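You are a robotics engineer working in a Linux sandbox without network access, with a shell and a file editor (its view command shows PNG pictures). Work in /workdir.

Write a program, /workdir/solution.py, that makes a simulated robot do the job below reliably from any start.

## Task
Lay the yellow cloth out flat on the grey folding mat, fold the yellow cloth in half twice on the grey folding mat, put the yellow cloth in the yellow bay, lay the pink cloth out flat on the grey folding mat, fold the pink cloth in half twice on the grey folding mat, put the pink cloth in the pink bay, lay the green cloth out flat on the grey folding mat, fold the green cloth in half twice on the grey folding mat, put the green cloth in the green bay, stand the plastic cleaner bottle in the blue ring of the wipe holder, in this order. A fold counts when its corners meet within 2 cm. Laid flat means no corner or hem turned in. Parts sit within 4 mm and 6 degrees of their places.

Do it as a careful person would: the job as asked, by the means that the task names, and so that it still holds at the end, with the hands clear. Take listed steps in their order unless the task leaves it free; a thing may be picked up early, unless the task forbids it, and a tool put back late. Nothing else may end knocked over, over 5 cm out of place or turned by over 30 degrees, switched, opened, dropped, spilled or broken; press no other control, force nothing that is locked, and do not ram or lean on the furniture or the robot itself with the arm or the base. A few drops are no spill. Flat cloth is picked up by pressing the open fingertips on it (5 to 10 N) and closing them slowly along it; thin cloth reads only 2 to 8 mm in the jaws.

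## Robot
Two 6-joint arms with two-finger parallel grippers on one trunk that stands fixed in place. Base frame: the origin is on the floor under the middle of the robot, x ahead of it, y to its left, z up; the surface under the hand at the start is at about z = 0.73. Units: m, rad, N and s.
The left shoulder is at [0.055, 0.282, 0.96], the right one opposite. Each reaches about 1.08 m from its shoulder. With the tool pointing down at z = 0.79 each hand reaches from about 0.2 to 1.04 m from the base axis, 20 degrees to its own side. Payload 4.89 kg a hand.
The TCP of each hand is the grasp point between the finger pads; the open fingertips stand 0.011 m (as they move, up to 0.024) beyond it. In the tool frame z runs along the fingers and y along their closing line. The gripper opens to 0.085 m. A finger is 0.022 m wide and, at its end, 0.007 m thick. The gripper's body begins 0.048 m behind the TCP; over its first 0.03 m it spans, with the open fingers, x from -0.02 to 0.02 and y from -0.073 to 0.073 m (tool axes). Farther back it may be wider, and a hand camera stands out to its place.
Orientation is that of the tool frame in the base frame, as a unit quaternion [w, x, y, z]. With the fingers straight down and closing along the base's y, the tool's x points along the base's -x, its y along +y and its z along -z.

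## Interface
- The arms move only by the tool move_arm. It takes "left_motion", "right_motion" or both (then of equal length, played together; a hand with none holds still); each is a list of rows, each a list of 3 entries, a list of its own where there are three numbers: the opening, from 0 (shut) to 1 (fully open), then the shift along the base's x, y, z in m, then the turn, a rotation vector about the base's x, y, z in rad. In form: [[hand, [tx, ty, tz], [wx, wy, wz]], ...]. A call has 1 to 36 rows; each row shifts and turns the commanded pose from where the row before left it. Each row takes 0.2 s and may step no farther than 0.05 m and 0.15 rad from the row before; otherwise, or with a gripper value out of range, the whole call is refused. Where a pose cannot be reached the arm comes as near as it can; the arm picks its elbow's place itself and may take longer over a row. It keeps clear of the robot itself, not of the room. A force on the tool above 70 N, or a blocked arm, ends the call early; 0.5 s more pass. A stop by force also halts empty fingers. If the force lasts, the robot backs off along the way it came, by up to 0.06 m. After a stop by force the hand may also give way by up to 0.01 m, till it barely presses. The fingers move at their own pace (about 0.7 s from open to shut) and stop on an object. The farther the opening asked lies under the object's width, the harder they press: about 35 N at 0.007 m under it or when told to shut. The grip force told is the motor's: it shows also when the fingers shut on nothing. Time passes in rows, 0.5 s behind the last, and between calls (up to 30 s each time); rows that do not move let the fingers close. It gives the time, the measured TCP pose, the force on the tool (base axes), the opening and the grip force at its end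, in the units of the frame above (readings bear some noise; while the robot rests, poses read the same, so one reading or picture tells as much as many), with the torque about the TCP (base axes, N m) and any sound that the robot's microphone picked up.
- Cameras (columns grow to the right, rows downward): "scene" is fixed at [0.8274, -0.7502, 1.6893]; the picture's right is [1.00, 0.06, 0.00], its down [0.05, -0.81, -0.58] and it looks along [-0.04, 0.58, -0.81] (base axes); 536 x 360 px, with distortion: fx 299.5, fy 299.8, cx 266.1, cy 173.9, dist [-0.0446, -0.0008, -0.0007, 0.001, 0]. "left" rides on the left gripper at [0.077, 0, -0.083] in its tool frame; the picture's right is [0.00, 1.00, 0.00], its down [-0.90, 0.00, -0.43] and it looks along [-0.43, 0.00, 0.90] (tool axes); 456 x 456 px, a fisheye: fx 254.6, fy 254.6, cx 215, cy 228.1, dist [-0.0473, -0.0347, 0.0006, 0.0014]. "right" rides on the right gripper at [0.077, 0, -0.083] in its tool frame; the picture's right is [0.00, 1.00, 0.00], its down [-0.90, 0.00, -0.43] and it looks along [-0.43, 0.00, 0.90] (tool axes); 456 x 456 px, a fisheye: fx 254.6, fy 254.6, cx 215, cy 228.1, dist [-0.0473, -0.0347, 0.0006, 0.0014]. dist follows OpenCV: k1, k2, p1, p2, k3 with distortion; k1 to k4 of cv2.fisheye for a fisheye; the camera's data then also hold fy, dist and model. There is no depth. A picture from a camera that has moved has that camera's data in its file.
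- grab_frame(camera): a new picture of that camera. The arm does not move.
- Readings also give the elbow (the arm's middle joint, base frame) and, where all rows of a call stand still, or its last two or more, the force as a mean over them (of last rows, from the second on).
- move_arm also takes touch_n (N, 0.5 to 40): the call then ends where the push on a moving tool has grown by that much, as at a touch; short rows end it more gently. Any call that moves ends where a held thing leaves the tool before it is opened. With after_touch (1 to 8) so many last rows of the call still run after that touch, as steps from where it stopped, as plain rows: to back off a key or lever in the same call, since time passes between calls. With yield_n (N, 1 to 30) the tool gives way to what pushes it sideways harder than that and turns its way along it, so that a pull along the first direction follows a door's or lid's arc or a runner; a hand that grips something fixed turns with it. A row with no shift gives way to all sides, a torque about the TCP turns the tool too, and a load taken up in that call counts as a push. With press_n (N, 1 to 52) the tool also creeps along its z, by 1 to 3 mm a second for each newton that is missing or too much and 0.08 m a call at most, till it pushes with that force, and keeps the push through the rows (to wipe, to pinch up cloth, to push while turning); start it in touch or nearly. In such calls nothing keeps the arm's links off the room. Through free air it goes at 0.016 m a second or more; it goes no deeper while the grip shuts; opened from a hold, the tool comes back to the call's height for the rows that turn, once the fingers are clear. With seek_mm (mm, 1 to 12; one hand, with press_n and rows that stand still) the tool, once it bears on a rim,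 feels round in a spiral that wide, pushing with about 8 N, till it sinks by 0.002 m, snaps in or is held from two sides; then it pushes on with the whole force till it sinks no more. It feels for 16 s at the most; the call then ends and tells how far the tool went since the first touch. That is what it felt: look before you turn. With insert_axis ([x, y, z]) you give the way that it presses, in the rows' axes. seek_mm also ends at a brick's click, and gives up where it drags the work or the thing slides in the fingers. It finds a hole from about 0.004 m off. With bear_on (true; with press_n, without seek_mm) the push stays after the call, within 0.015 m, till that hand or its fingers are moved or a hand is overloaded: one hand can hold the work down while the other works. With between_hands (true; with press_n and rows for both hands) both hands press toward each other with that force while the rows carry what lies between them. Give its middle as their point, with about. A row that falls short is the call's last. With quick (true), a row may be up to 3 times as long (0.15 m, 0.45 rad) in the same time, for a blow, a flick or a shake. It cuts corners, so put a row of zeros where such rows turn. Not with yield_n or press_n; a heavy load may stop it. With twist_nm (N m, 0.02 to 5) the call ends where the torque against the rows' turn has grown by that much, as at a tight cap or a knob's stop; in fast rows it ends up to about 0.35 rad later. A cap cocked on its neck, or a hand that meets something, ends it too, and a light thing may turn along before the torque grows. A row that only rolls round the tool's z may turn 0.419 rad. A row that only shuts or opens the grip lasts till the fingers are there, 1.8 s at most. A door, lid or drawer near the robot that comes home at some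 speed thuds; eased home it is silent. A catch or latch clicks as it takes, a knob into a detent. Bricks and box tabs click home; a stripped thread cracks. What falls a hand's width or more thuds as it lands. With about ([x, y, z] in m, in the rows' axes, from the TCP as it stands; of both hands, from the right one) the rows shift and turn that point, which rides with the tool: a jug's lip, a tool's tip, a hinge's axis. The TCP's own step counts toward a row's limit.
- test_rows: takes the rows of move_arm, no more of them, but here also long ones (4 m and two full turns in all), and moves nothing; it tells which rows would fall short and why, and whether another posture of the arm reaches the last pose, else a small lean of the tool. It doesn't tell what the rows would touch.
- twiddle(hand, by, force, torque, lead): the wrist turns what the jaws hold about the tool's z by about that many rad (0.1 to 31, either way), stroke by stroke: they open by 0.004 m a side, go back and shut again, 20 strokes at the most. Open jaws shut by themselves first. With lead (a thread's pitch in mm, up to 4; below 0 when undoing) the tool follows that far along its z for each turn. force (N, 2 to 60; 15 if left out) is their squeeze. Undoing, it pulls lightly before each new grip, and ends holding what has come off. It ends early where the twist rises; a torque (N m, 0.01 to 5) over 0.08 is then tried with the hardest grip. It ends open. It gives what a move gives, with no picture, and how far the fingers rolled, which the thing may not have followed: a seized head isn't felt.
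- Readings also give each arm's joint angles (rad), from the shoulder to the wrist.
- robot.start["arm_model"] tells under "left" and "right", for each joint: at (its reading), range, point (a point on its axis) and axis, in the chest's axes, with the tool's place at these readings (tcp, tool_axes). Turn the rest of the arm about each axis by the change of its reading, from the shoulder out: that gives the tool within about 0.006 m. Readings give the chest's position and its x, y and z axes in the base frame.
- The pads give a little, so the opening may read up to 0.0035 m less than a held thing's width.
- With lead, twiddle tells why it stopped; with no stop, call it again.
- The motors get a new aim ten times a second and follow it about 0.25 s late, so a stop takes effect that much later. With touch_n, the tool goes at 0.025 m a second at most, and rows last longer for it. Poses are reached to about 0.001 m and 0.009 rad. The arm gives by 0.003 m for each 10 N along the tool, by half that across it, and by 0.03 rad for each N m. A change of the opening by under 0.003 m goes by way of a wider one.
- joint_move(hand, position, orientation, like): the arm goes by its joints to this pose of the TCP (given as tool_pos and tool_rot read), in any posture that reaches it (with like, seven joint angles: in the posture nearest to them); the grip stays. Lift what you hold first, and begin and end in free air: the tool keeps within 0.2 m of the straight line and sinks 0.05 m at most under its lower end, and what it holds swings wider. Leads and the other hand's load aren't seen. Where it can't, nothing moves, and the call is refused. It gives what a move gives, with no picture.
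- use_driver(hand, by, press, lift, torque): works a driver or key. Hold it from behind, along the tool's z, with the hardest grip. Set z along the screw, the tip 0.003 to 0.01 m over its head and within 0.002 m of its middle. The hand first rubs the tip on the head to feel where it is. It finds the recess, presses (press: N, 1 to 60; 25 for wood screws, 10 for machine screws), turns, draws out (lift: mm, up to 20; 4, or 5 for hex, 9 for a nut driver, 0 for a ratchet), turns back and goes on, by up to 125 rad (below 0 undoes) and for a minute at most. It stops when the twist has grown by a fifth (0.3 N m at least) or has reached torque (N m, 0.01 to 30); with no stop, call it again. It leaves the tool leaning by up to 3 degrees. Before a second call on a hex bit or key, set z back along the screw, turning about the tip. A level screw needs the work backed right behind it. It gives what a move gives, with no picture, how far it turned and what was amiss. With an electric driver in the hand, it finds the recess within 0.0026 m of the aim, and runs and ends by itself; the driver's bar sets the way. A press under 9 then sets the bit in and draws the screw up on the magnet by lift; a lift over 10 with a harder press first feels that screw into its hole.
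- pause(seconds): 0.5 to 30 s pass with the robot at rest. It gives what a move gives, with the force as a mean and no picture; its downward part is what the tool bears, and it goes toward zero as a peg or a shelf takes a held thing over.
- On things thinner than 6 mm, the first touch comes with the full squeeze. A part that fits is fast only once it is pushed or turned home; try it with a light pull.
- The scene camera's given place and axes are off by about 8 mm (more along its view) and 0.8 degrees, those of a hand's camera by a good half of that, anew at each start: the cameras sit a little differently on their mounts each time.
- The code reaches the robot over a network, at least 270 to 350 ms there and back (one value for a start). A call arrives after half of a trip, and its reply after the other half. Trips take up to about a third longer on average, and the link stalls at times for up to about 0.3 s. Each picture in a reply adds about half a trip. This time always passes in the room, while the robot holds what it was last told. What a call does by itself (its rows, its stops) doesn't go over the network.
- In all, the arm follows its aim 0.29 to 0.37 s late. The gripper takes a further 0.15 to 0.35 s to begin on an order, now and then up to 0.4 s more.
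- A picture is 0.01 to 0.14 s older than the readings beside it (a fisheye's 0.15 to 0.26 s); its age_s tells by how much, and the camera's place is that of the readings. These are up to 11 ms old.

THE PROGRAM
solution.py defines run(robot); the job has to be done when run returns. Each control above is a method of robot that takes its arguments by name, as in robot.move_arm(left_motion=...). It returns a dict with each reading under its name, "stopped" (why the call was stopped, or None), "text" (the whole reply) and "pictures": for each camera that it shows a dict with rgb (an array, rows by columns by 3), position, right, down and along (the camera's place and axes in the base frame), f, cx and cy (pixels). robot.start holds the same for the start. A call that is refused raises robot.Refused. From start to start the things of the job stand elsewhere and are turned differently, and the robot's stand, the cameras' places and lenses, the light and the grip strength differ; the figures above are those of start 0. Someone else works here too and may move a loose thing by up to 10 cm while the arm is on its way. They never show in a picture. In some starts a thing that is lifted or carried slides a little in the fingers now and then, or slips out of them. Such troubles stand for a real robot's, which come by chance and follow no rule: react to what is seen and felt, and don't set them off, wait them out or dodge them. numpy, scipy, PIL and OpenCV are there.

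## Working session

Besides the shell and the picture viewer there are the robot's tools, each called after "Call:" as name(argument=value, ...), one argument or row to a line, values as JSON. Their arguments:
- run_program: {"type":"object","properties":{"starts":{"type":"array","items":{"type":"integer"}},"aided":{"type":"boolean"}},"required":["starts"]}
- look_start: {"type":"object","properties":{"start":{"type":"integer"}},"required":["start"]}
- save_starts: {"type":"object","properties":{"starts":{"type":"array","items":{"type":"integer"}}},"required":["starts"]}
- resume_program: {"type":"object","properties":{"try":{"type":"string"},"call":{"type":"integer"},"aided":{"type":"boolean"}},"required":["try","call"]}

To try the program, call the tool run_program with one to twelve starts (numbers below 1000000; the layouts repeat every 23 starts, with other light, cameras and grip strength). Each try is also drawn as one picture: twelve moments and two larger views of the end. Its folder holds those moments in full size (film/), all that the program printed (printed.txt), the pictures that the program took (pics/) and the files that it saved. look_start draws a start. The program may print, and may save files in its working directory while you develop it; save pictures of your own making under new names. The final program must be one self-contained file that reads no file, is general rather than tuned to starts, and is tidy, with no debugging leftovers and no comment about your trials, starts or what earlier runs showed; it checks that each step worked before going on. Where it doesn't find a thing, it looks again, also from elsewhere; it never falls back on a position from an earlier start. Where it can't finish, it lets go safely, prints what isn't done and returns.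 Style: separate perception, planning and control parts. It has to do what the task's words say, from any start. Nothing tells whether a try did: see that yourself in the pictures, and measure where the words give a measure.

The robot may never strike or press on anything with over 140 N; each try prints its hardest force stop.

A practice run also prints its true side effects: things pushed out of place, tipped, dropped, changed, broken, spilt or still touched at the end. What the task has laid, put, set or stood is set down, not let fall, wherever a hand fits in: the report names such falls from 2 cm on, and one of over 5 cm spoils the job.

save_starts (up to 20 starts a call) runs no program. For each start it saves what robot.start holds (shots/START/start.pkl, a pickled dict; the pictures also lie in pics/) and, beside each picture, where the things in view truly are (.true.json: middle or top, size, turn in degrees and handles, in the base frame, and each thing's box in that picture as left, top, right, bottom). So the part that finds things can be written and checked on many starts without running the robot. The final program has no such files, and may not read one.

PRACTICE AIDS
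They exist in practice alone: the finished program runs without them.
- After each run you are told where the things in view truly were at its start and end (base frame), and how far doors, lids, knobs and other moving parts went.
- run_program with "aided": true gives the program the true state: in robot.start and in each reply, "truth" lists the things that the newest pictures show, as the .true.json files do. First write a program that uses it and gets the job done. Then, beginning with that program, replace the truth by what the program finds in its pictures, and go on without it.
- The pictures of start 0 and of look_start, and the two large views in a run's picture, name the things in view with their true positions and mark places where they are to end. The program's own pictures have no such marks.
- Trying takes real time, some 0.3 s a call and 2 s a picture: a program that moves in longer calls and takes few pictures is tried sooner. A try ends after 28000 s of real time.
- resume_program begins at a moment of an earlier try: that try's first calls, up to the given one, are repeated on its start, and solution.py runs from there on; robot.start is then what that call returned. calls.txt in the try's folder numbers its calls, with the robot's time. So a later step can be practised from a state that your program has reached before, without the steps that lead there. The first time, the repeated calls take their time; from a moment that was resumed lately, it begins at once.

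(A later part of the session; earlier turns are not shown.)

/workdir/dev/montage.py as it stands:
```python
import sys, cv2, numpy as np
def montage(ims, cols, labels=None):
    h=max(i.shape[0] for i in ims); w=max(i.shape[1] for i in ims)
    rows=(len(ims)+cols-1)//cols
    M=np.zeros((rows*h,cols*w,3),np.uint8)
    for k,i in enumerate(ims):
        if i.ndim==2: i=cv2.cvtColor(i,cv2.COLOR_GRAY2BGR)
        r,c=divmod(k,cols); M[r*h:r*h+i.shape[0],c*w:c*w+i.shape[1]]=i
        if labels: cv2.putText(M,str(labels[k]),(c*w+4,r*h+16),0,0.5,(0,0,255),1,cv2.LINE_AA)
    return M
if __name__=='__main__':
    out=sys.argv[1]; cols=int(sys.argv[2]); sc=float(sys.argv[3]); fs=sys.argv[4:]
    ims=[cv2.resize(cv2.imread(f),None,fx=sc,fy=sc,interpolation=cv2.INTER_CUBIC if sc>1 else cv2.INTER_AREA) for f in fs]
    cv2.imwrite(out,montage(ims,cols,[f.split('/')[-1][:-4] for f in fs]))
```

View /workdir/view/m.png

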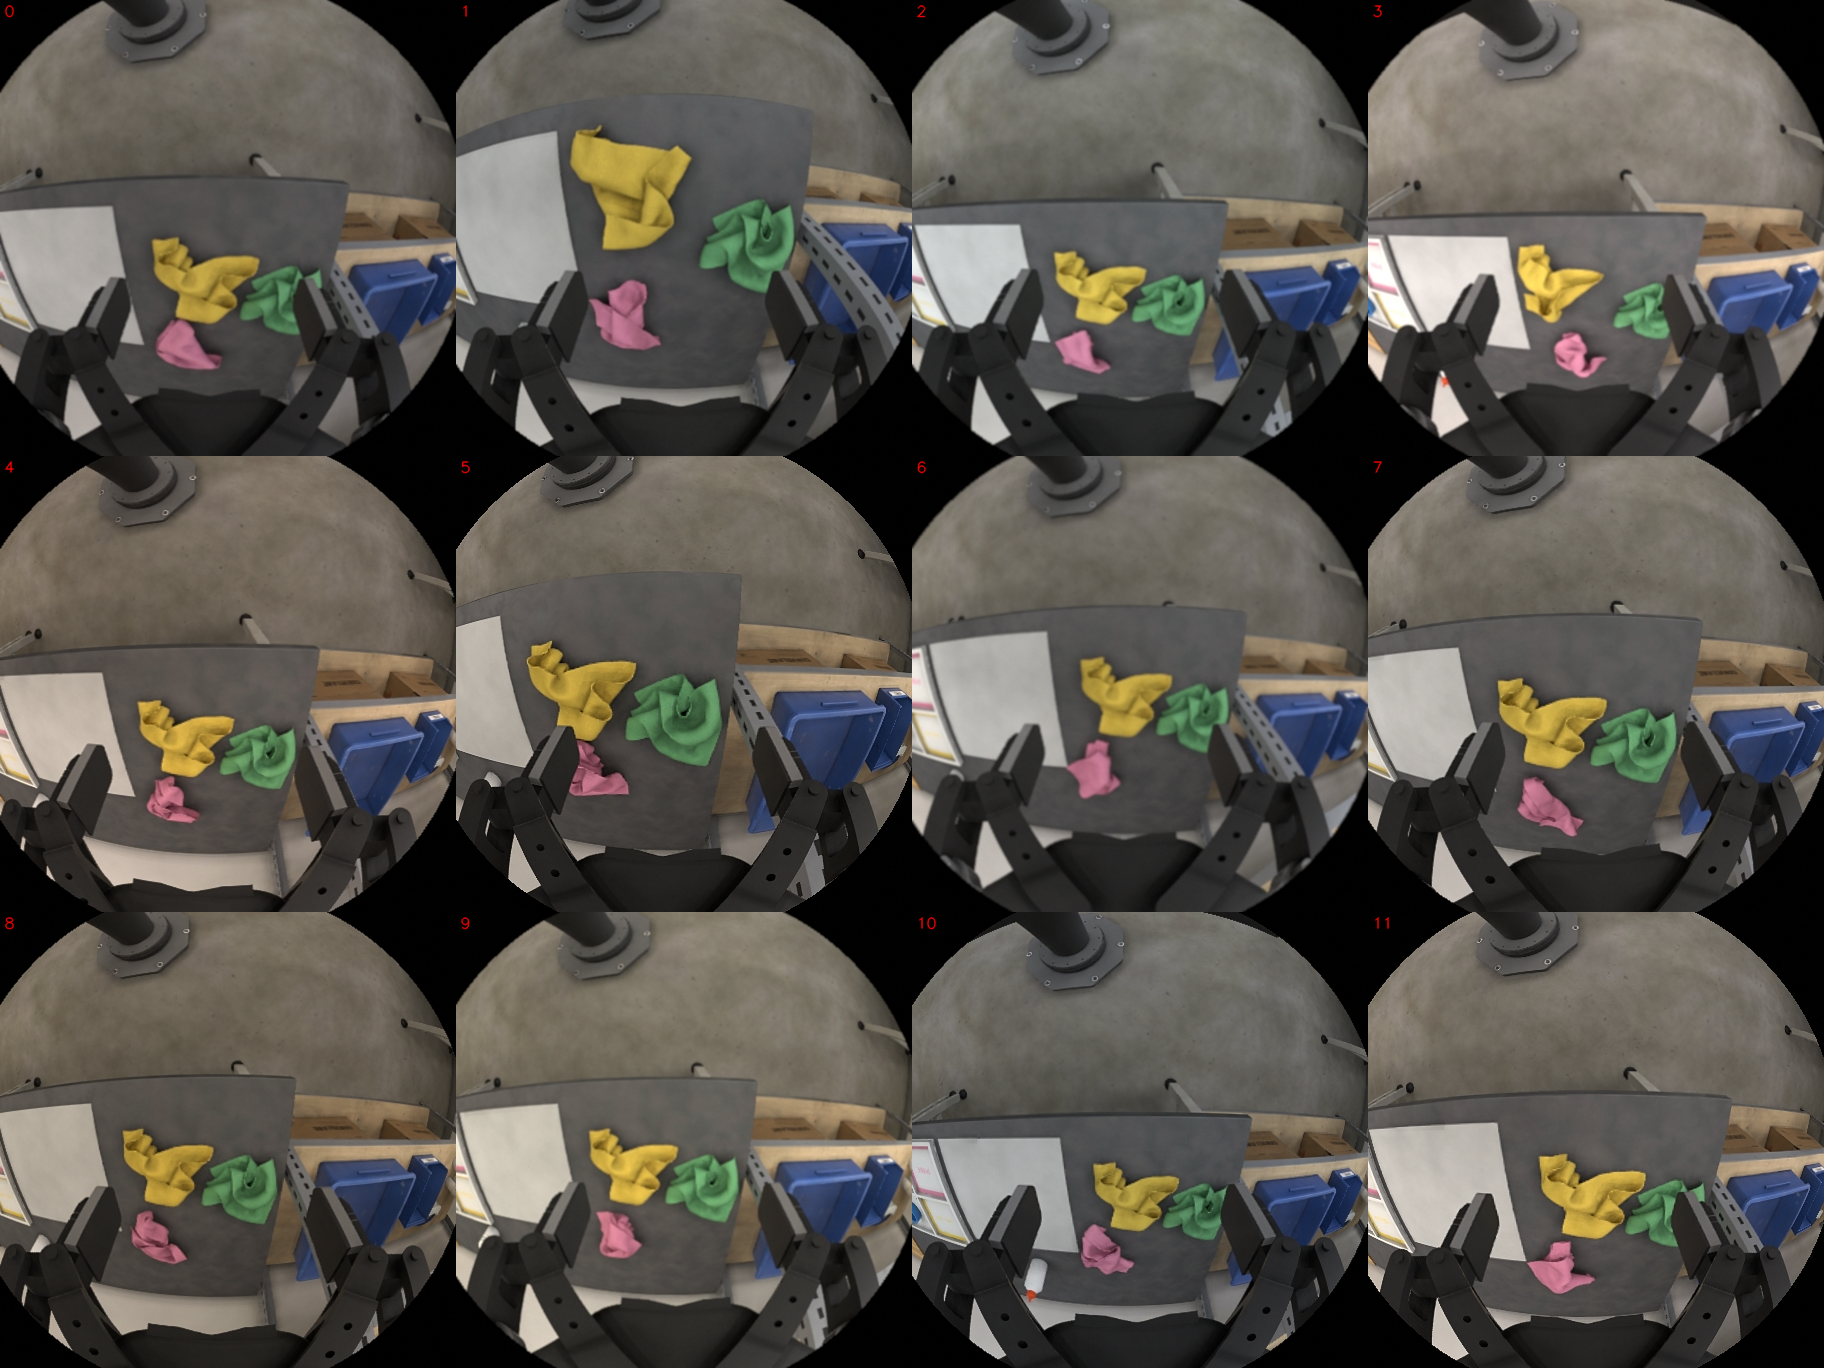

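View /workdir/view/a.png

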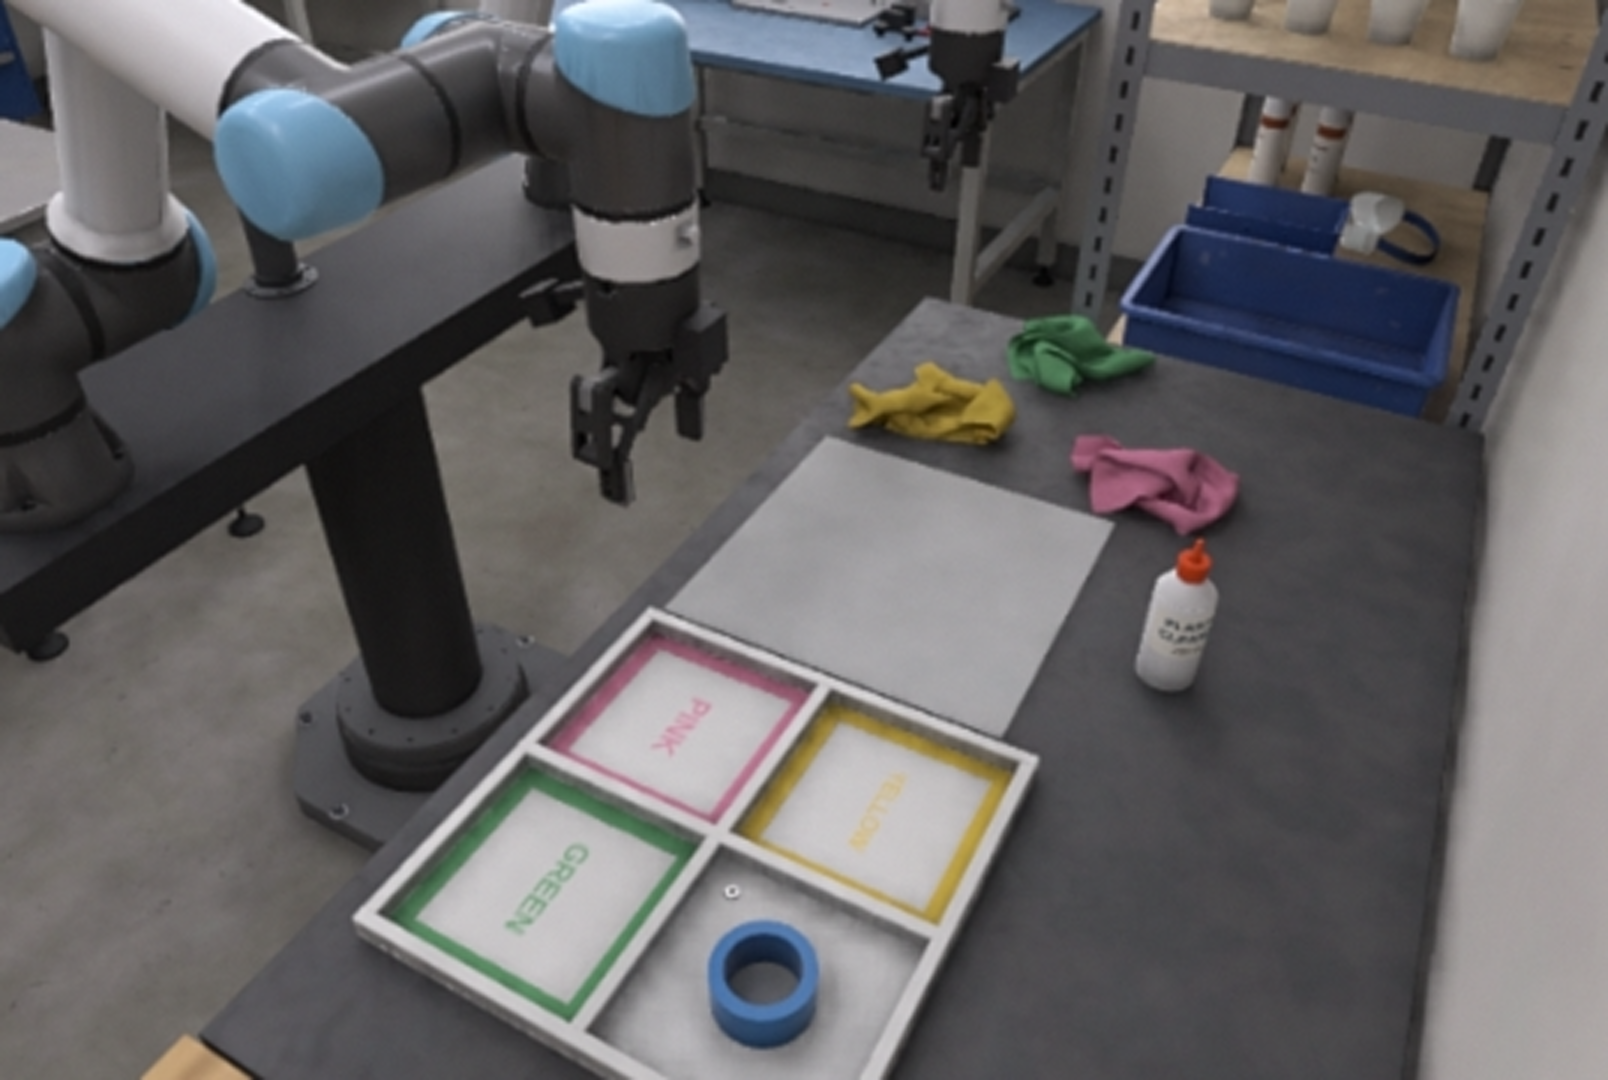

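```bash
cd /workdir; cat > dev/lib0.py <<'E'
import time, pickle
import numpy as np, cv2
from scipy.spatial.transform import Rotation as Rot, Slerp

HANDS=('left','right')
def quat_rot(q): return Rot.from_quat([q[1],q[2],q[3],q[0]])
def frame(z,y):
    z=np.array(z,float); z/=np.linalg.norm(z); y=np.array(y,float); y-=z*(y@z); y/=np.linalg.norm(y)
    return Rot.from_matrix(np.c_[np.cross(y,z),y,z])
DOWN=frame([0,0,-1],[0,1,0])
def down(yaw=0): return Rot.from_rotvec([0,0,yaw])*DOWN

class Arms:
    def __init__(s,robot):
        s.robot=robot; s.r=robot.start; s.n=0
        s.pos={h:np.array(s.r[h+'_tool_pos']) for h in HANDS}
        s.rot={h:quat_rot(s.r[h+'_tool_rot']) for h in HANDS}
        s.grip={h:(1.0 if s.r[h+'_finger_gap']>0.08 else 0.0 if s.r[h+'_finger_force']>1 else s.r[h+'_finger_gap']/0.085) for h in HANDS}
        s.t0=time.time()
    def sync(s,h):
        s.pos[h]=np.array(s.r[h+'_tool_pos']); s.rot[h]=quat_rot(s.r[h+'_tool_rot'])
    def call(s,rows,**kw):
        t=time.time()
        s.r=s.robot.move_arm(**{h+'_motion':v for h,v in rows.items()},**kw)
        r=s.r
        print('t=%.1f rows=%d real=%.1f'%(r['time_s'],len(next(iter(rows.values()))),time.time()-t),kw,'stop',r['stopped'],list(r.get('pictures',{})))
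        for h in rows: print('   ',h,r[h+'_tool_pos'],r[h+'_ft_force'],'gap',r[h+'_finger_gap'],r[h+'_finger_force'])
        return r
    def go(s,step=0.04,turn=0.14,hold=0,**kw):
        paths={h:kw.pop(h) for h in HANDS if h in kw}
        paths={h:(p if isinstance(p,list) else [p]) for h,p in paths.items()}
        rows={h:[] for h in paths}
        for h in paths: s.sync(h)
        for k in range(len(next(iter(paths.values())))):
            seg={}; n=1
            for h in paths:
                w=paths[h][k]; p=s.pos[h] if w[0] is None else np.array(w[0],float)
                R=s.rot[h] if len(w)<2 or w[1] is None else w[1]
                g=s.grip[h] if len(w)<3 or w[2] is None else w[2]
                d=p-s.pos[h]; rv=(R*s.rot[h].inv()).as_rotvec()
                n=max(n,int(np.ceil(np.linalg.norm(d)/step-1e-6)),int(np.ceil(np.linalg.norm(rv)/turn-1e-6)))
                seg[h]=(d,rv,g); s.pos[h]=p; s.rot[h]=R; s.grip[h]=g
            for h,(d,rv,g) in seg.items():
                rows[h]+=[[float(g),(d/n).tolist(),(rv/n).tolist()]]*n
        for h in rows: rows[h]+=[[float(s.grip[h]),[0,0,0],[0,0,0]]]*hold
        N=len(next(iter(rows.values())))
        for i in range(0,N,36):
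            r=s.call({h:v[i:i+36] for h,v in rows.items()},**kw)
            if r['stopped']: break
        return r
    def grips(s,hands,seq,**kw):
        for h in hands: s.grip[h]=seq[-1]
        return s.call({h:[[float(g),[0,0,0],[0,0,0]] for g in seq] for h in hands},**kw)
    def look(s,cam,tag=''):
        t=time.time()
        r=s.robot.grab_frame(camera=cam); p=r['pictures'][cam]
        s.n+=1
        pickle.dump({'pic':p,'truth':r.get('truth'),'r':{k:v for k,v in r.items() if k not in('pictures','truth')}},open('f%03d_%s_%s.pkl'%(s.n,cam,tag),'wb'))
        print('look',s.n,cam,tag,'real=%.1f'%(time.time()-t))
        s.truth=r.get('truth')
        return p
    def thing(s,name):
        t=s.truth
        if isinstance(t,dict): t=t['things']
        for x in t:
            if x['name']==name: return x
E
cat > dev/e1.py <<'E'
def run(robot):
    a=Arms(robot)
    print(robot.start.get('truth'))
    print([m for m in dir(robot) if not m.startswith('_')])
    r=a.go(left=([0.84,0.237,0.93],down()))
    print(r['text']); print(list(r))
    a.look('left'); print(a.truth)
    a.go(left=([0.764,0.237,0.80],down(),0.6))
    r=a.go(left=([0.764,0.237,0.73],),touch_n=4)
    print(r['text'])
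    r=a.grips(['left'],[0.5,0.4,0.3,0.2,0.1,0,0,0],press_n=6)
    print(r['text'])
    a.look('left')
    a.go(left=[([0.764,0.237,1.05],),([0.75,0.05,1.15],)],hold=3)
    a.look('scene'); print(a.thing('yellow cloth'))
    a.go(right=([0.75,-0.2,0.98],frame([0,1,0],[-1,0,0])))
    print(a.r['text'])
    a.look('right'); print(a.thing('yellow cloth'))
    a.look('scene')
    print('total real',time.time()-a.t0)
E
cat dev/lib0.py dev/e1.py > solution.py
```

```text
(no output)
```

Call:
run_program(
  starts=[0],
  aided=true,
)

```text
start 0: the program ran to its end; ended at 22 s after 11 calls; force stops 0; side effects: wipe yellow is still touched; picture: runs/003_start0/film.png
truly, at the start (base frame, m): yellow cloth middle [0.764, 0.237, 0.749]; grey folding mat top [0.795, -0.055, 0.733], turned -90.0 degrees; yellow bay top [0.903, -0.335, 0.735], turned -90.0 degrees; pink cloth middle [0.939, 0.2, 0.747]; pink bay top [0.725, -0.335, 0.735], turned -90.0 degrees; green cloth middle [0.814, 0.395, 0.746]; green bay top [0.725, -0.513, 0.735], turned -90.0 degrees; plastic cleaner bottle middle [1.09, -0.19, 0.804], turned 61.0 degrees
truly, at the end (base frame, m): yellow cloth middle [0.748, 0.054, 1.077]; grey folding mat top [0.795, -0.055, 0.733], turned -90.0 degrees; yellow bay top [0.903, -0.335, 0.735], turned -90.0 degrees; pink cloth middle [0.939, 0.2, 0.747]; green cloth middle [0.814, 0.395, 0.746]; green bay top [0.725, -0.513, 0.735], turned -90.0 degrees; plastic cleaner bottle middle [1.09, -0.19, 0.804], turned 61.0 degrees
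ine, as far along as the tool got
t=11.4 rows=8 real=25.0 {'press_n': 6} stop None []
    left [0.7645, 0.2368, 0.7587] [0.9, 0.8, 7.4] gap 0.009 30.9
time_s: 11.4
left_tool_pos: [0.7645, 0.2368, 0.7587]
left_tool_rot: [0.003, -0.001, 1.0, -0.002]
left_ft_force: [0.9, 0.8, 7.4]
left_mean force: [0.38, -0.6, 7.13]
left_moment: [-0.05, 0.04, 0.0]
left_finger_gap: 0.009
left_finger_force: 30.9
left_joint angles: [0.068, 0.822, 0.0, 1.438, 2.265, 1.569, 0.07]
left_elbow: [0.3684, 0.3918, 1.2494]
right_tool_pos: [0.6088, -0.2331, 0.9841]
right_tool_rot: [0.0, 0.0, 1.0, 0.0]
right_ft_force: [-0.1, -0.2, -0.8]
right_mean force: [-0.1, -0.05, -0.09]
right_moment: [0.0, 0.01, -0.02]
right_finger_gap: 0.0853
right_finger_force: 0.0
right_joint angles: [0.094, 0.239, 0.0, 1.716, 1.955, 1.571, 0.096]
right_elbow: [0.1607, -0.4036, 1.3738]
left joints allow a turn about the tool's z of: [3.142, -2.967]
chest position: [-0.0001, -0.0, 0.9599]
chest axes: [[1.0, 0.0, 0.0001], [0.0, 1.0, 0.0], [-0.0001, 0.0, 1.0]]
look 2 left  real=2.3
t=16.2 rows=17 real=24.6 {} stop None []
    left [0.748, 0.0513, 1.1455] [0.8, 0.7, -1.0] gap 0.0084 29.0
look 3 scene  real=2.7
{'name': 'yellow cloth', 'centre': [0.748, 0.054, 1.077], 'corners': [[0.704, 0.002, 1.028], [0.777, 0.005, 1.044], [0.784, 0.11, 1.048], [0.683, 0.084, 1.068]], 'top_z': 1.145}
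t=20.9 rows=15 real=18.6 {} stop None []
    right [0.7494, -0.1992, 0.9791] [-0.2, -0.7, -0.4] gap 0.0853 0.0
time_s: 20.9
left_tool_pos: [0.7481, 0.0515, 1.1457]
left_tool_rot: [0.002, 0.0, 1.0, -0.001]
left_ft_force: [0.0, 0.1, 0.1]
left_moment: [0.01, -0.02, 0.02]
left_finger_gap: 0.0084
left_finger_force: 28.0
left_joint angles: [0.319, 0.768, 0.0, 0.487, 1.26, 1.571, 0.319]
left_elbow: [0.3379, 0.3192, 1.2639]
right_tool_pos: [0.7494, -0.1992, 0.9791]
right_tool_rot: [0.496, -0.502, 0.506, 0.495]
right_ft_force: [-0.2, -0.7, -0.4]
right_moment: [0.0, 0.01, -0.02]
right_finger_gap: 0.0853
right_finger_force: 0.0
right_joint angles: [-0.227, 0.826, 0.0, 1.18, 0.513, 0.223, -3.063]
right_elbow: [0.3661, -0.4847, 1.2456]
right joints allow a turn about the tool's z of: [6.109, 0.0]
chest position: [-0.0, -0.0, 0.9599]
chest axes: [[1.0, 0.0001, 0.0], [-0.0001, 1.0, 0.0], [0.0, 0.0, 1.0]]
look 4 right  real=2.3
{'name': 'yellow cloth', 'centre': [0.748, 0.054, 1.077], 'corners': [[0.704, 0.003, 1.029], [0.781, 0.011, 1.021], [0.785, 0.11, 1.047], [0.683, 0.083, 1.068]], 'top_z': 1.145}
look 5 scene  real=3.4
total real 101.2260069847107
```

```bash
cd /workdir; ls -R runs/003_start0 | head -60; cat runs/003_start0/calls.txt; head -c 7000 runs/003_start0/printed.txt
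```

```text
runs/003_start0:
calls.txt
f001_left_.pkl
f002_left_.pkl
f003_scene_.pkl
f004_right_.pkl
f005_scene_.pkl
film
film.png
pics
printed.txt
solution.py

runs/003_start0/film:
00_0s.png
01_0s.png
02_8s.png
03_8s.png
04_16s.png
05_16s.png
06_16s.png
07_16s.png
08_22s.png
09_22s.png
10_22s.png
11_22s.png

runs/003_start0/pics:
000_left.json
000_left.png
000_right.json
000_right.png
000_scene.json
000_scene.png
002_left.json
002_left.png
007_left.json
007_left.png
010_scene.json
010_scene.png
012_right.json
012_right.png
013_scene.json
013_scene.png
1 2.4 s move_arm
2 2.7 s grab_frame
3 4.7 s move_arm
4 7.6 s move_arm
5 11.4 s move_arm
6 11.7 s grab_frame
7 16.2 s move_arm
8 16.5 s grab_frame
9 20.9 s move_arm
10 21.2 s grab_frame
11 21.7 s grab_frame
[{'name': 'yellow cloth', 'centre': [0.764, 0.237, 0.749], 'corners': [[0.835, 0.201, 0.754], [0.837, 0.264, 0.762], [0.718, 0.339, 0.739], [0.687, 0.171, 0.731]], 'top_z': 0.782}, {'name': 'grey folding mat', 'top': [0.795, -0.055, 0.733], 'size': [0.33, 0.33], 'yaw': -90.0}, {'name': 'yellow bay', 'top': [0.903, -0.335, 0.735], 'size': [0.166, 0.166], 'yaw': -90.0}, {'name': 'pink cloth', 'centre': [0.939, 0.2, 0.747], 'corners': [[0.938, 0.144, 0.736], [1.024, 0.224, 0.741], [1.032, 0.277, 0.739], [0.855, 0.202, 0.743]], 'top_z': 0.784}, {'name': 'pink bay', 'top': [0.725, -0.335, 0.735], 'size': [0.166, 0.166], 'yaw': -90.0}, {'name': 'green cloth', 'centre': [0.814, 0.395, 0.746], 'corners': [[0.843, 0.316, 0.745], [0.911, 0.451, 0.741], [0.742, 0.454, 0.732], [0.768, 0.334, 0.731]], 'top_z': 0.782}, {'name': 'green bay', 'top': [0.725, -0.513, 0.735], 'size': [0.166, 0.166], 'yaw': -90.0}, {'name': 'plastic cleaner bottle', 'centre': [1.09, -0.19, 0.804], 'size': [0.05, 0.05, 0.148], 'yaw': 61.0, 'tilt': 0, 'foot_top_z':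 [0.73, 0.878]}]
['Refused', 'start']
t=2.4 rows=7 real=4.0 {} stop None []
    left [0.8387, 0.2358, 0.9308] [0.3, -0.5, -0.3] gap 0.0853 0.0
time_s: 2.4
left_tool_pos: [0.8387, 0.2358, 0.9308]
left_tool_rot: [-0.001, 0.0, 1.0, 0.0]
left_ft_force: [0.3, -0.5, -0.3]
left_moment: [0.0, -0.01, 0.01]
left_finger_gap: 0.0853
left_finger_force: 0.0
left_joint angles: [0.065, 0.803, 0.0, 0.977, 1.778, 1.571, 0.063]
left_elbow: [0.3641, 0.3936, 1.2542]
right_tool_pos: [0.6088, -0.2332, 0.9841]
right_tool_rot: [0.0, 0.001, 1.0, 0.0]
right_ft_force: [0.9, -0.8, 0.0]
right_moment: [0.02, -0.01, -0.02]
right_finger_gap: 0.0853
right_finger_force: 0.0
right_joint angles: [0.096, 0.239, 0.0, 1.716, 1.955, 1.571, 0.096]
right_elbow: [0.1607, -0.4036, 1.3738]
left joints allow a turn about the tool's z of: [2.967, -2.967]
chest position: [-0.0, -0.0001, 0.9599]
chest axes: [[1.0, -0.0001, 0.0], [0.0001, 1.0, 0.0001], [0.0, -0.0001, 1.0]]
['stopped', 'text', 'time_s', 'left_tool_pos', 'left_tool_rot', 'left_ft_force', 'left_moment', 'left_finger_gap', 'left_finger_force', 'left_joint angles', 'left_elbow', 'right_tool_pos', 'right_tool_rot', 'right_ft_force', 'right_moment', 'right_finger_gap', 'right_finger_force', 'right_joint angles', 'right_elbow', "left joints allow a turn about the tool's z of", 'chest position', 'chest axes', 'truth', 'pictures']
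look 1 left  real=1.7
[{'name': 'yellow cloth', 'centre': [0.764, 0.237, 0.749], 'corners': [[0.835, 0.201, 0.754], [0.837, 0.264, 0.762], [0.718, 0.339, 0.739], [0.687, 0.171, 0.731]], 'top_z': 0.782}, {'name': 'grey folding mat', 'top': [0.795, -0.055, 0.733], 'size': [0.33, 0.33], 'yaw': -90.0}, {'name': 'yellow bay', 'top': [0.903, -0.335, 0.735], 'size': [0.166, 0.166], 'yaw': -90.0}, {'name': 'pink cloth', 'centre': [0.939, 0.2, 0.747], 'corners': [[0.938, 0.144, 0.736], [1.024, 0.224, 0.741], [1.032, 0.277, 0.739], [0.855, 0.202, 0.743]], 'top_z': 0.784}, {'name': 'pink bay', 'top': [0.725, -0.335, 0.735], 'size': [0.166, 0.166], 'yaw': -90.0}, {'name': 'green cloth', 'centre': [0.814, 0.395, 0.746], 'corners': [[0.843, 0.316, 0.745], [0.911, 0.451, 0.741], [0.742, 0.454, 0.732], [0.768, 0.334, 0.731]], 'top_z': 0.782}, {'name': 'green bay', 'top': [0.725, -0.513, 0.735], 'size': [0.166, 0.166], 'yaw': -90.0}, {'name': 'plastic cleaner bottle', 'centre': [1.09, -0.19, 0.804], 'size': [0.05, 0.05, 0.148], 'yaw': 61.0, 'tilt': 0, 'foot_top_z': [0.73, 0.878]}]
t=4.7 rows=4 real=2.5 {} stop None []
    left [0.7644, 0.2383, 0.7981] [-0.1, -0.3, 0.1] gap 0.0512 0.0
t=7.6 rows=2 real=14.0 {'touch_n': 4} stop stopped in row 2 (left hand): the force on the tool changed by as much as was asked; the commanded pose now lies on the row's line, as far along as the tool got []
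    left [0.7643, 0.2363, 0.7555] [0.8, 0.1, 2.0] gap 0.0512 0.1
time_s: 7.6
left_tool_pos: [0.7643, 0.2363, 0.7555]
left_tool_rot: [0.0, 0.0, 1.0, -0.002]
left_ft_force: [0.8, 0.1, 2.0]
left_moment: [-0.07, 0.0, 0.01]
left_finger_gap: 0.0512
left_finger_force: 0.1
left_joint angles: [0.07, 0.829, 0.0, 1.433, 2.262, 1.567, 0.068]
left_elbow: [0.3727, 0.3903, 1.2452]
right_tool_pos: [0.6089, -0.2332, 0.984]
right_tool_rot: [0.0, 0.001, 1.0, 0.0]
right_ft_force: [0.4, -0.5, -0.4]
right_moment: [-0.03, -0.01, 0.0]
right_finger_gap: 0.0853
right_finger_force: 0.0
right_joint angles: [0.094, 0.239, 0.0, 1.716, 1.955, 1.571, 0.096]
right_elbow: [0.1607, -0.4036, 1.3738]
left joints allow a turn about the tool's z of: [3.142, -2.967]
chest position: [-0.0, -0.0, 0.9599]
chest axes: [[1.0, 0.0, 0.0], [0.0, 1.0, 0.0], [0.0, 0.0, 1.0]]
stopped in row 2 (left hand): the force on the tool changed by as much as was asked; the commanded pose now lies on the row's line, as far along as the tool got
t=11.4 rows=8 real=25.0 {'press_n': 6} stop None []
    left [0.7645, 0.2368, 0.7587] [0.9, 0.8, 7.4] gap 0.009 30.9
time_s: 11.4
left_tool_pos: [0.7645, 0.2368, 0.7587]
left_tool_rot: [0.003, -0.001, 1.0, -0.002]
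left_ft_force: [0.9, 0.8, 7.4]
left_mean force: [0.38, -0.6, 7.13]
left_moment: [-0.05, 0.04, 0.0]
left_finger_gap: 0.009
left_finger_force: 30.9
left_joint angles: [0.068, 0.822, 0.0, 1.438, 2.265, 1.569, 0.07]
left_elbow: [0.3684, 0.3918, 1.2494]
right_tool_pos: [0.6088, -0.2331, 0.9841]
right_tool_rot: [0.0, 0.0, 1.0, 0.0]
right_ft_force: [-0.1, -0.2, -0.8]
right_mean force: [-0.1, -0.05, -0.09]
right_moment: [0.0, 0.01, -0.02]
right_finger_gap: 0.0853
right_finger_force: 0.0
right_joint angles: [0.094, 0.239, 0.0, 1.716, 1.955, 1.571, 0.096]
right_elbow: [0.1607, -0.4036, 1.3738]
left joints allow a turn about the tool's z of: [3.142, -2.967]
chest position: [-0.0001, -0.0, 0.9599]
chest axes: [[1.0, 0.0, 0.0001], [0.0, 1.0, 0.0], [-0.0001, 0.0, 1.0]]
look 2 left  real=2.3
t=16.2 rows=17 real=24.6 {} stop None []
    left [0.748, 0.0513, 1.1455] [0.8, 0.7, -1.0] gap 0.0084 29.0
look 3 scene  real=2.7
{'name': 'yellow cloth', 'centre': [0.748, 0.054, 1.077], 'corners': [[0.704, 0.002, 1.028], [0.777, 0.005, 1.044], [0.784, 0.11, 1.048], [0.683, 0.084, 1.068]], 'top_z': 1.145}
t=20.9 rows=15 real=18.6 {} stop None []
    right [0.7494, -0.1992, 0.9791] [-0.2, -0.7, -0.4] gap 0.0853 0.0
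time_s: 20.9
left_tool_pos: [0.7481, 0.0515, 1.1457]
left_tool_rot: [0.002, 0.0, 1.0, -0.001]
left_ft_force: [0.0, 0.1, 0.1]
left_moment: [0.01, -0.02, 0.02]
left_finger_gap: 0.0084
left_finger_force: 28.0
left_joint angles: [0.319, 0.768, 0.0, 0.487, 1.26, 1.571, 0.319]
left_elbow: [0.3379, 0.3192, 1.2639]
right_tool_pos: [0.7494, -0.1992, 0.9791]
right_tool_rot: [0.496, -0.502, 0.506, 0.495]
right_ft_force: [-0.2, -0.7, -0.4]
right_moment: [0.0, 0.01, -0.02]
right_finger_gap: 0.0853
right_finger_force: 0.0
right_joint angles: [-0.227, 0.826, 0.0, 1.18, 0.513, 0.223, -3.063]
right_elbow: [0.3661, -0.4847, 1.2456]
right joints allow a turn about the tool's z of: [6.109, 0.0]
chest position: [-0.0, -0.0, 0.9599]
chest axes: [[1.0, 0.0001, 0.0], [-0.0001, 1.0, 0.0], [0.0, 0.0,
```

View /workdir/runs/003_start0/film.png

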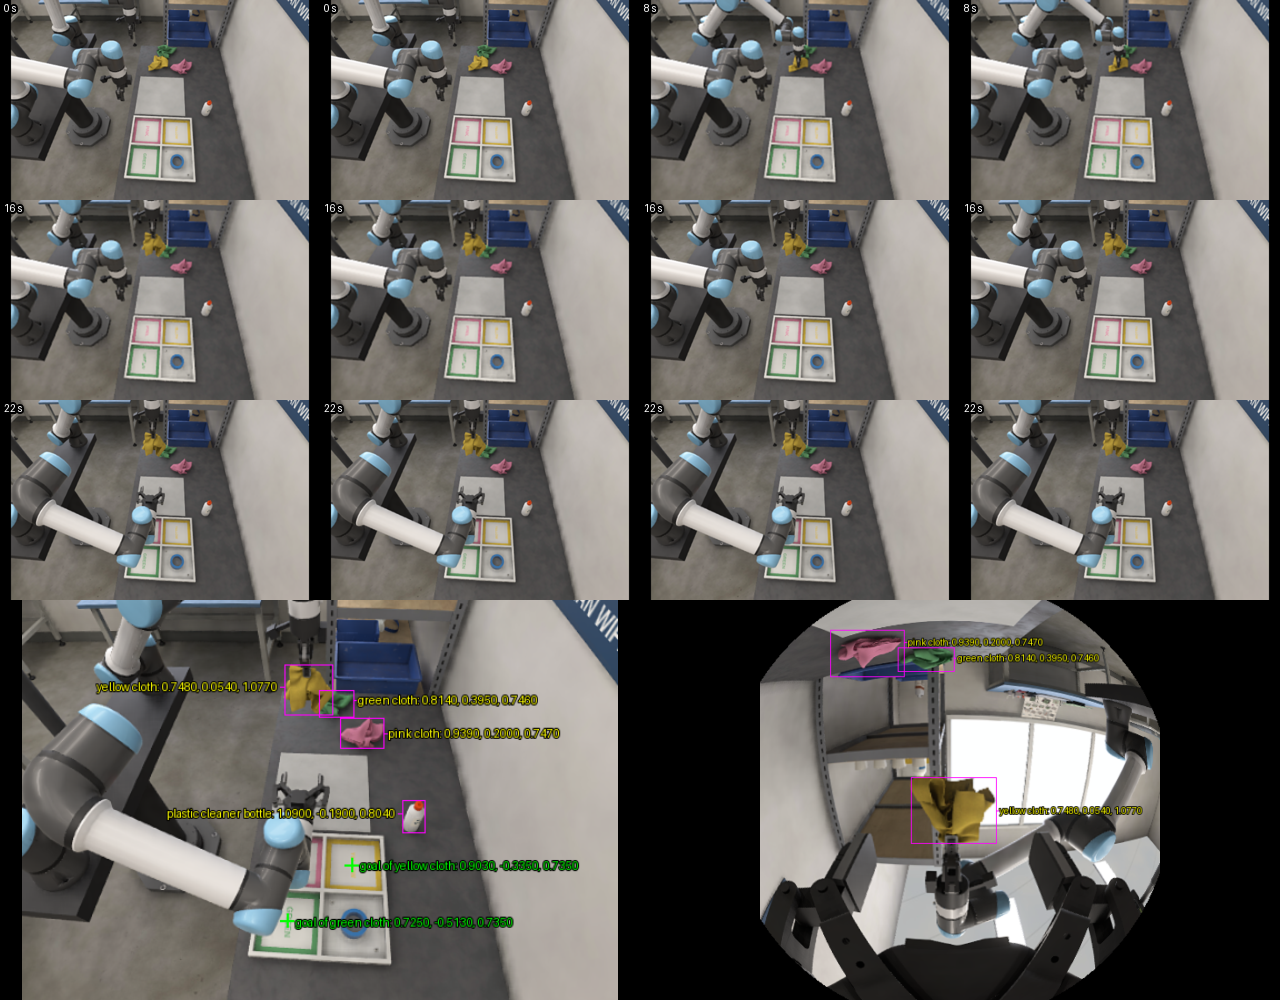

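```bash
cd /workdir; python3 dev/montage.py view/m.png 3 1.4 runs/003_start0/pics/002_left.png runs/003_start0/pics/007_left.png runs/003_start0/pics/012_right.png; cat runs/003_start0/pics/012_right.json; ls runs
```

```text
{"position": [0.7506, -0.2837, 0.9028], "right": [-1.0, 0.0028, 0.005], "down": [0.0034, -0.4167, 0.909], "along": [0.0046, 0.909, 0.4167], "f": 254.6, "cx": 215.0, "cy": 228.1, "fy": 254.6, "dist": [-0.0473, -0.0347, 0.0006, 0.0014], "model": "fisheye", "age_s": 0.223}003_start0
```

View /workdir/view/m.png

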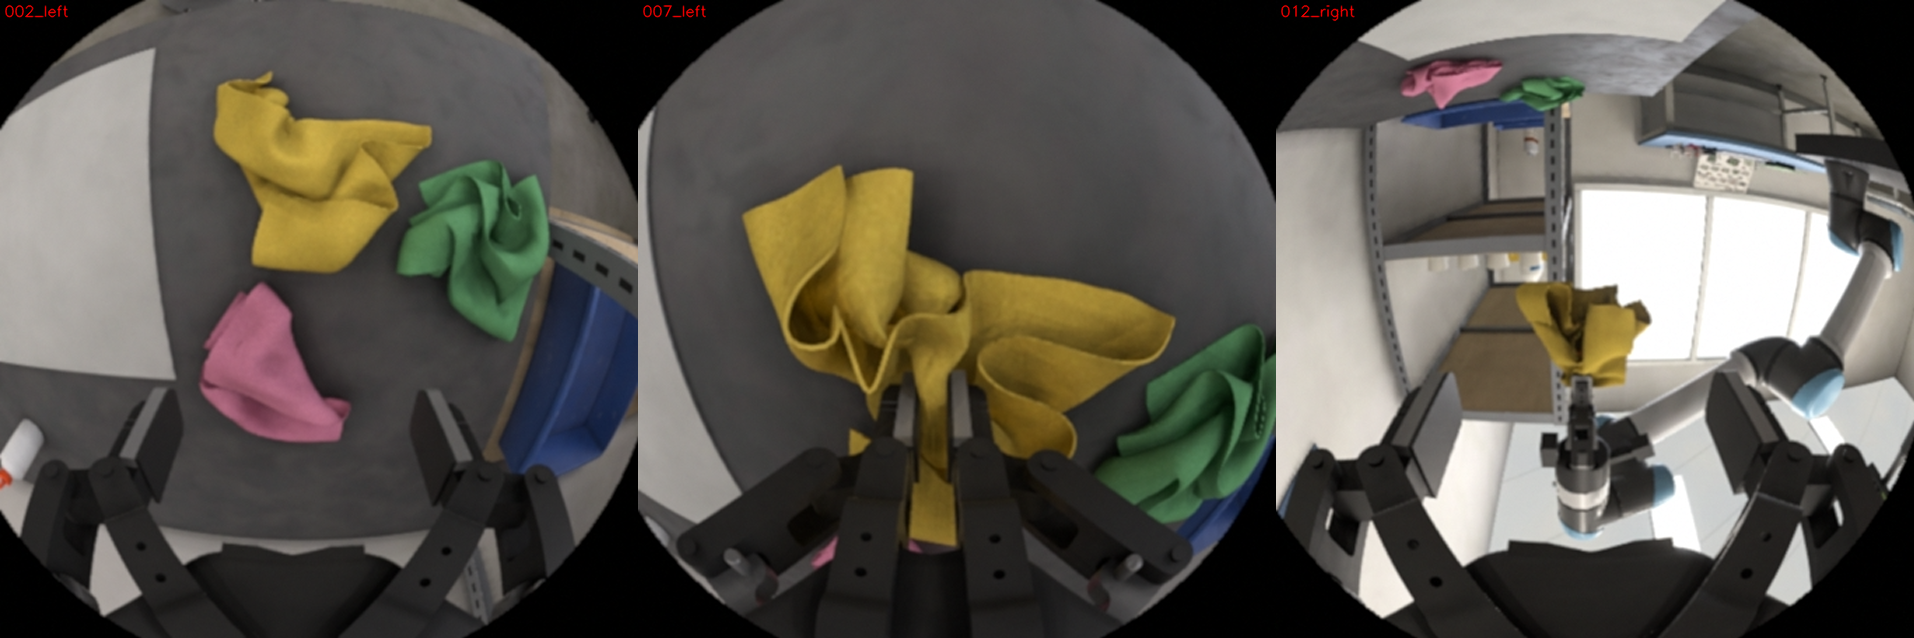

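```bash
cd /workdir; cat > dev/e2.py <<'E'
def run(robot):
    a=Arms(robot); a.truth=robot.start['truth']
    print('start',time.time())
    c=a.thing('pink cloth'); C=np.array(c['corners']); m=np.array(c['centre'])
    sc=np.linalg.norm((C-m)[:,:2],axis=1)-3*(C[:,2]-0.73)-5*np.maximum(0,C[:,0]-1.0)
    k=np.argmax(sc); p=C[k]; u=(p-m)[:2]; u/=np.linalg.norm(u)
    yaw=np.arctan2(u[1],u[0]); yaw=(yaw+np.pi/2)%np.pi-np.pi/2
    g=p[:2]-0.018*u
    print(c,k,g,yaw)
    a.go(left=([*g,0.83],down(yaw),0.45))
    a.look('left')
    a.go(left=([*g,0.765],))
    r=a.go(left=([*g,0.735],),touch_n=4)
    r=a.grips(['left'],[0.3,0.15,0,0],press_n=6)
    a.look('left')
    a.go(left=[([*g,1.0],),([0.75,0.05,1.15],down())],right=[([0.65,-0.25,1.0],),([0.75,-0.25,0.98],frame([0,1,-0.3],[1,0,0]))],hold=2)
    a.look('scene'); print(a.thing('pink cloth'))
    a.look('right'); print(a.thing('pink cloth'))
    rows=[]
    for i in range(2): rows+=[[0,[0,0,0.1],[0,0,0]],[0,[0,0,0],[0,0,0]],[0,[0,0,-0.1],[0,0,0]],[0,[0,0,0],[0,0,0]]]
    a.call({'left':rows+[[0,[0,0,0],[0,0,0]]]*3},quick=True)
    a.look('right'); print(a.thing('pink cloth'))
    a.go(left=[([0.75,0.1,1.08],),([0.75,-0.15,0.78],)],right=[([0.6,-0.35,1.1],down()),(None,)])
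    a.grips(['left'],[0.5,0.5])
    a.go(left=[([0.75,-0.15,0.85],),([0.85,0.0,0.97],)])
    a.look('left'); print(a.thing('pink cloth'))
    print('total real',time.time()-a.t0)
E
cat dev/lib0.py dev/e2.py > solution.py
```

```text
(no output)
```

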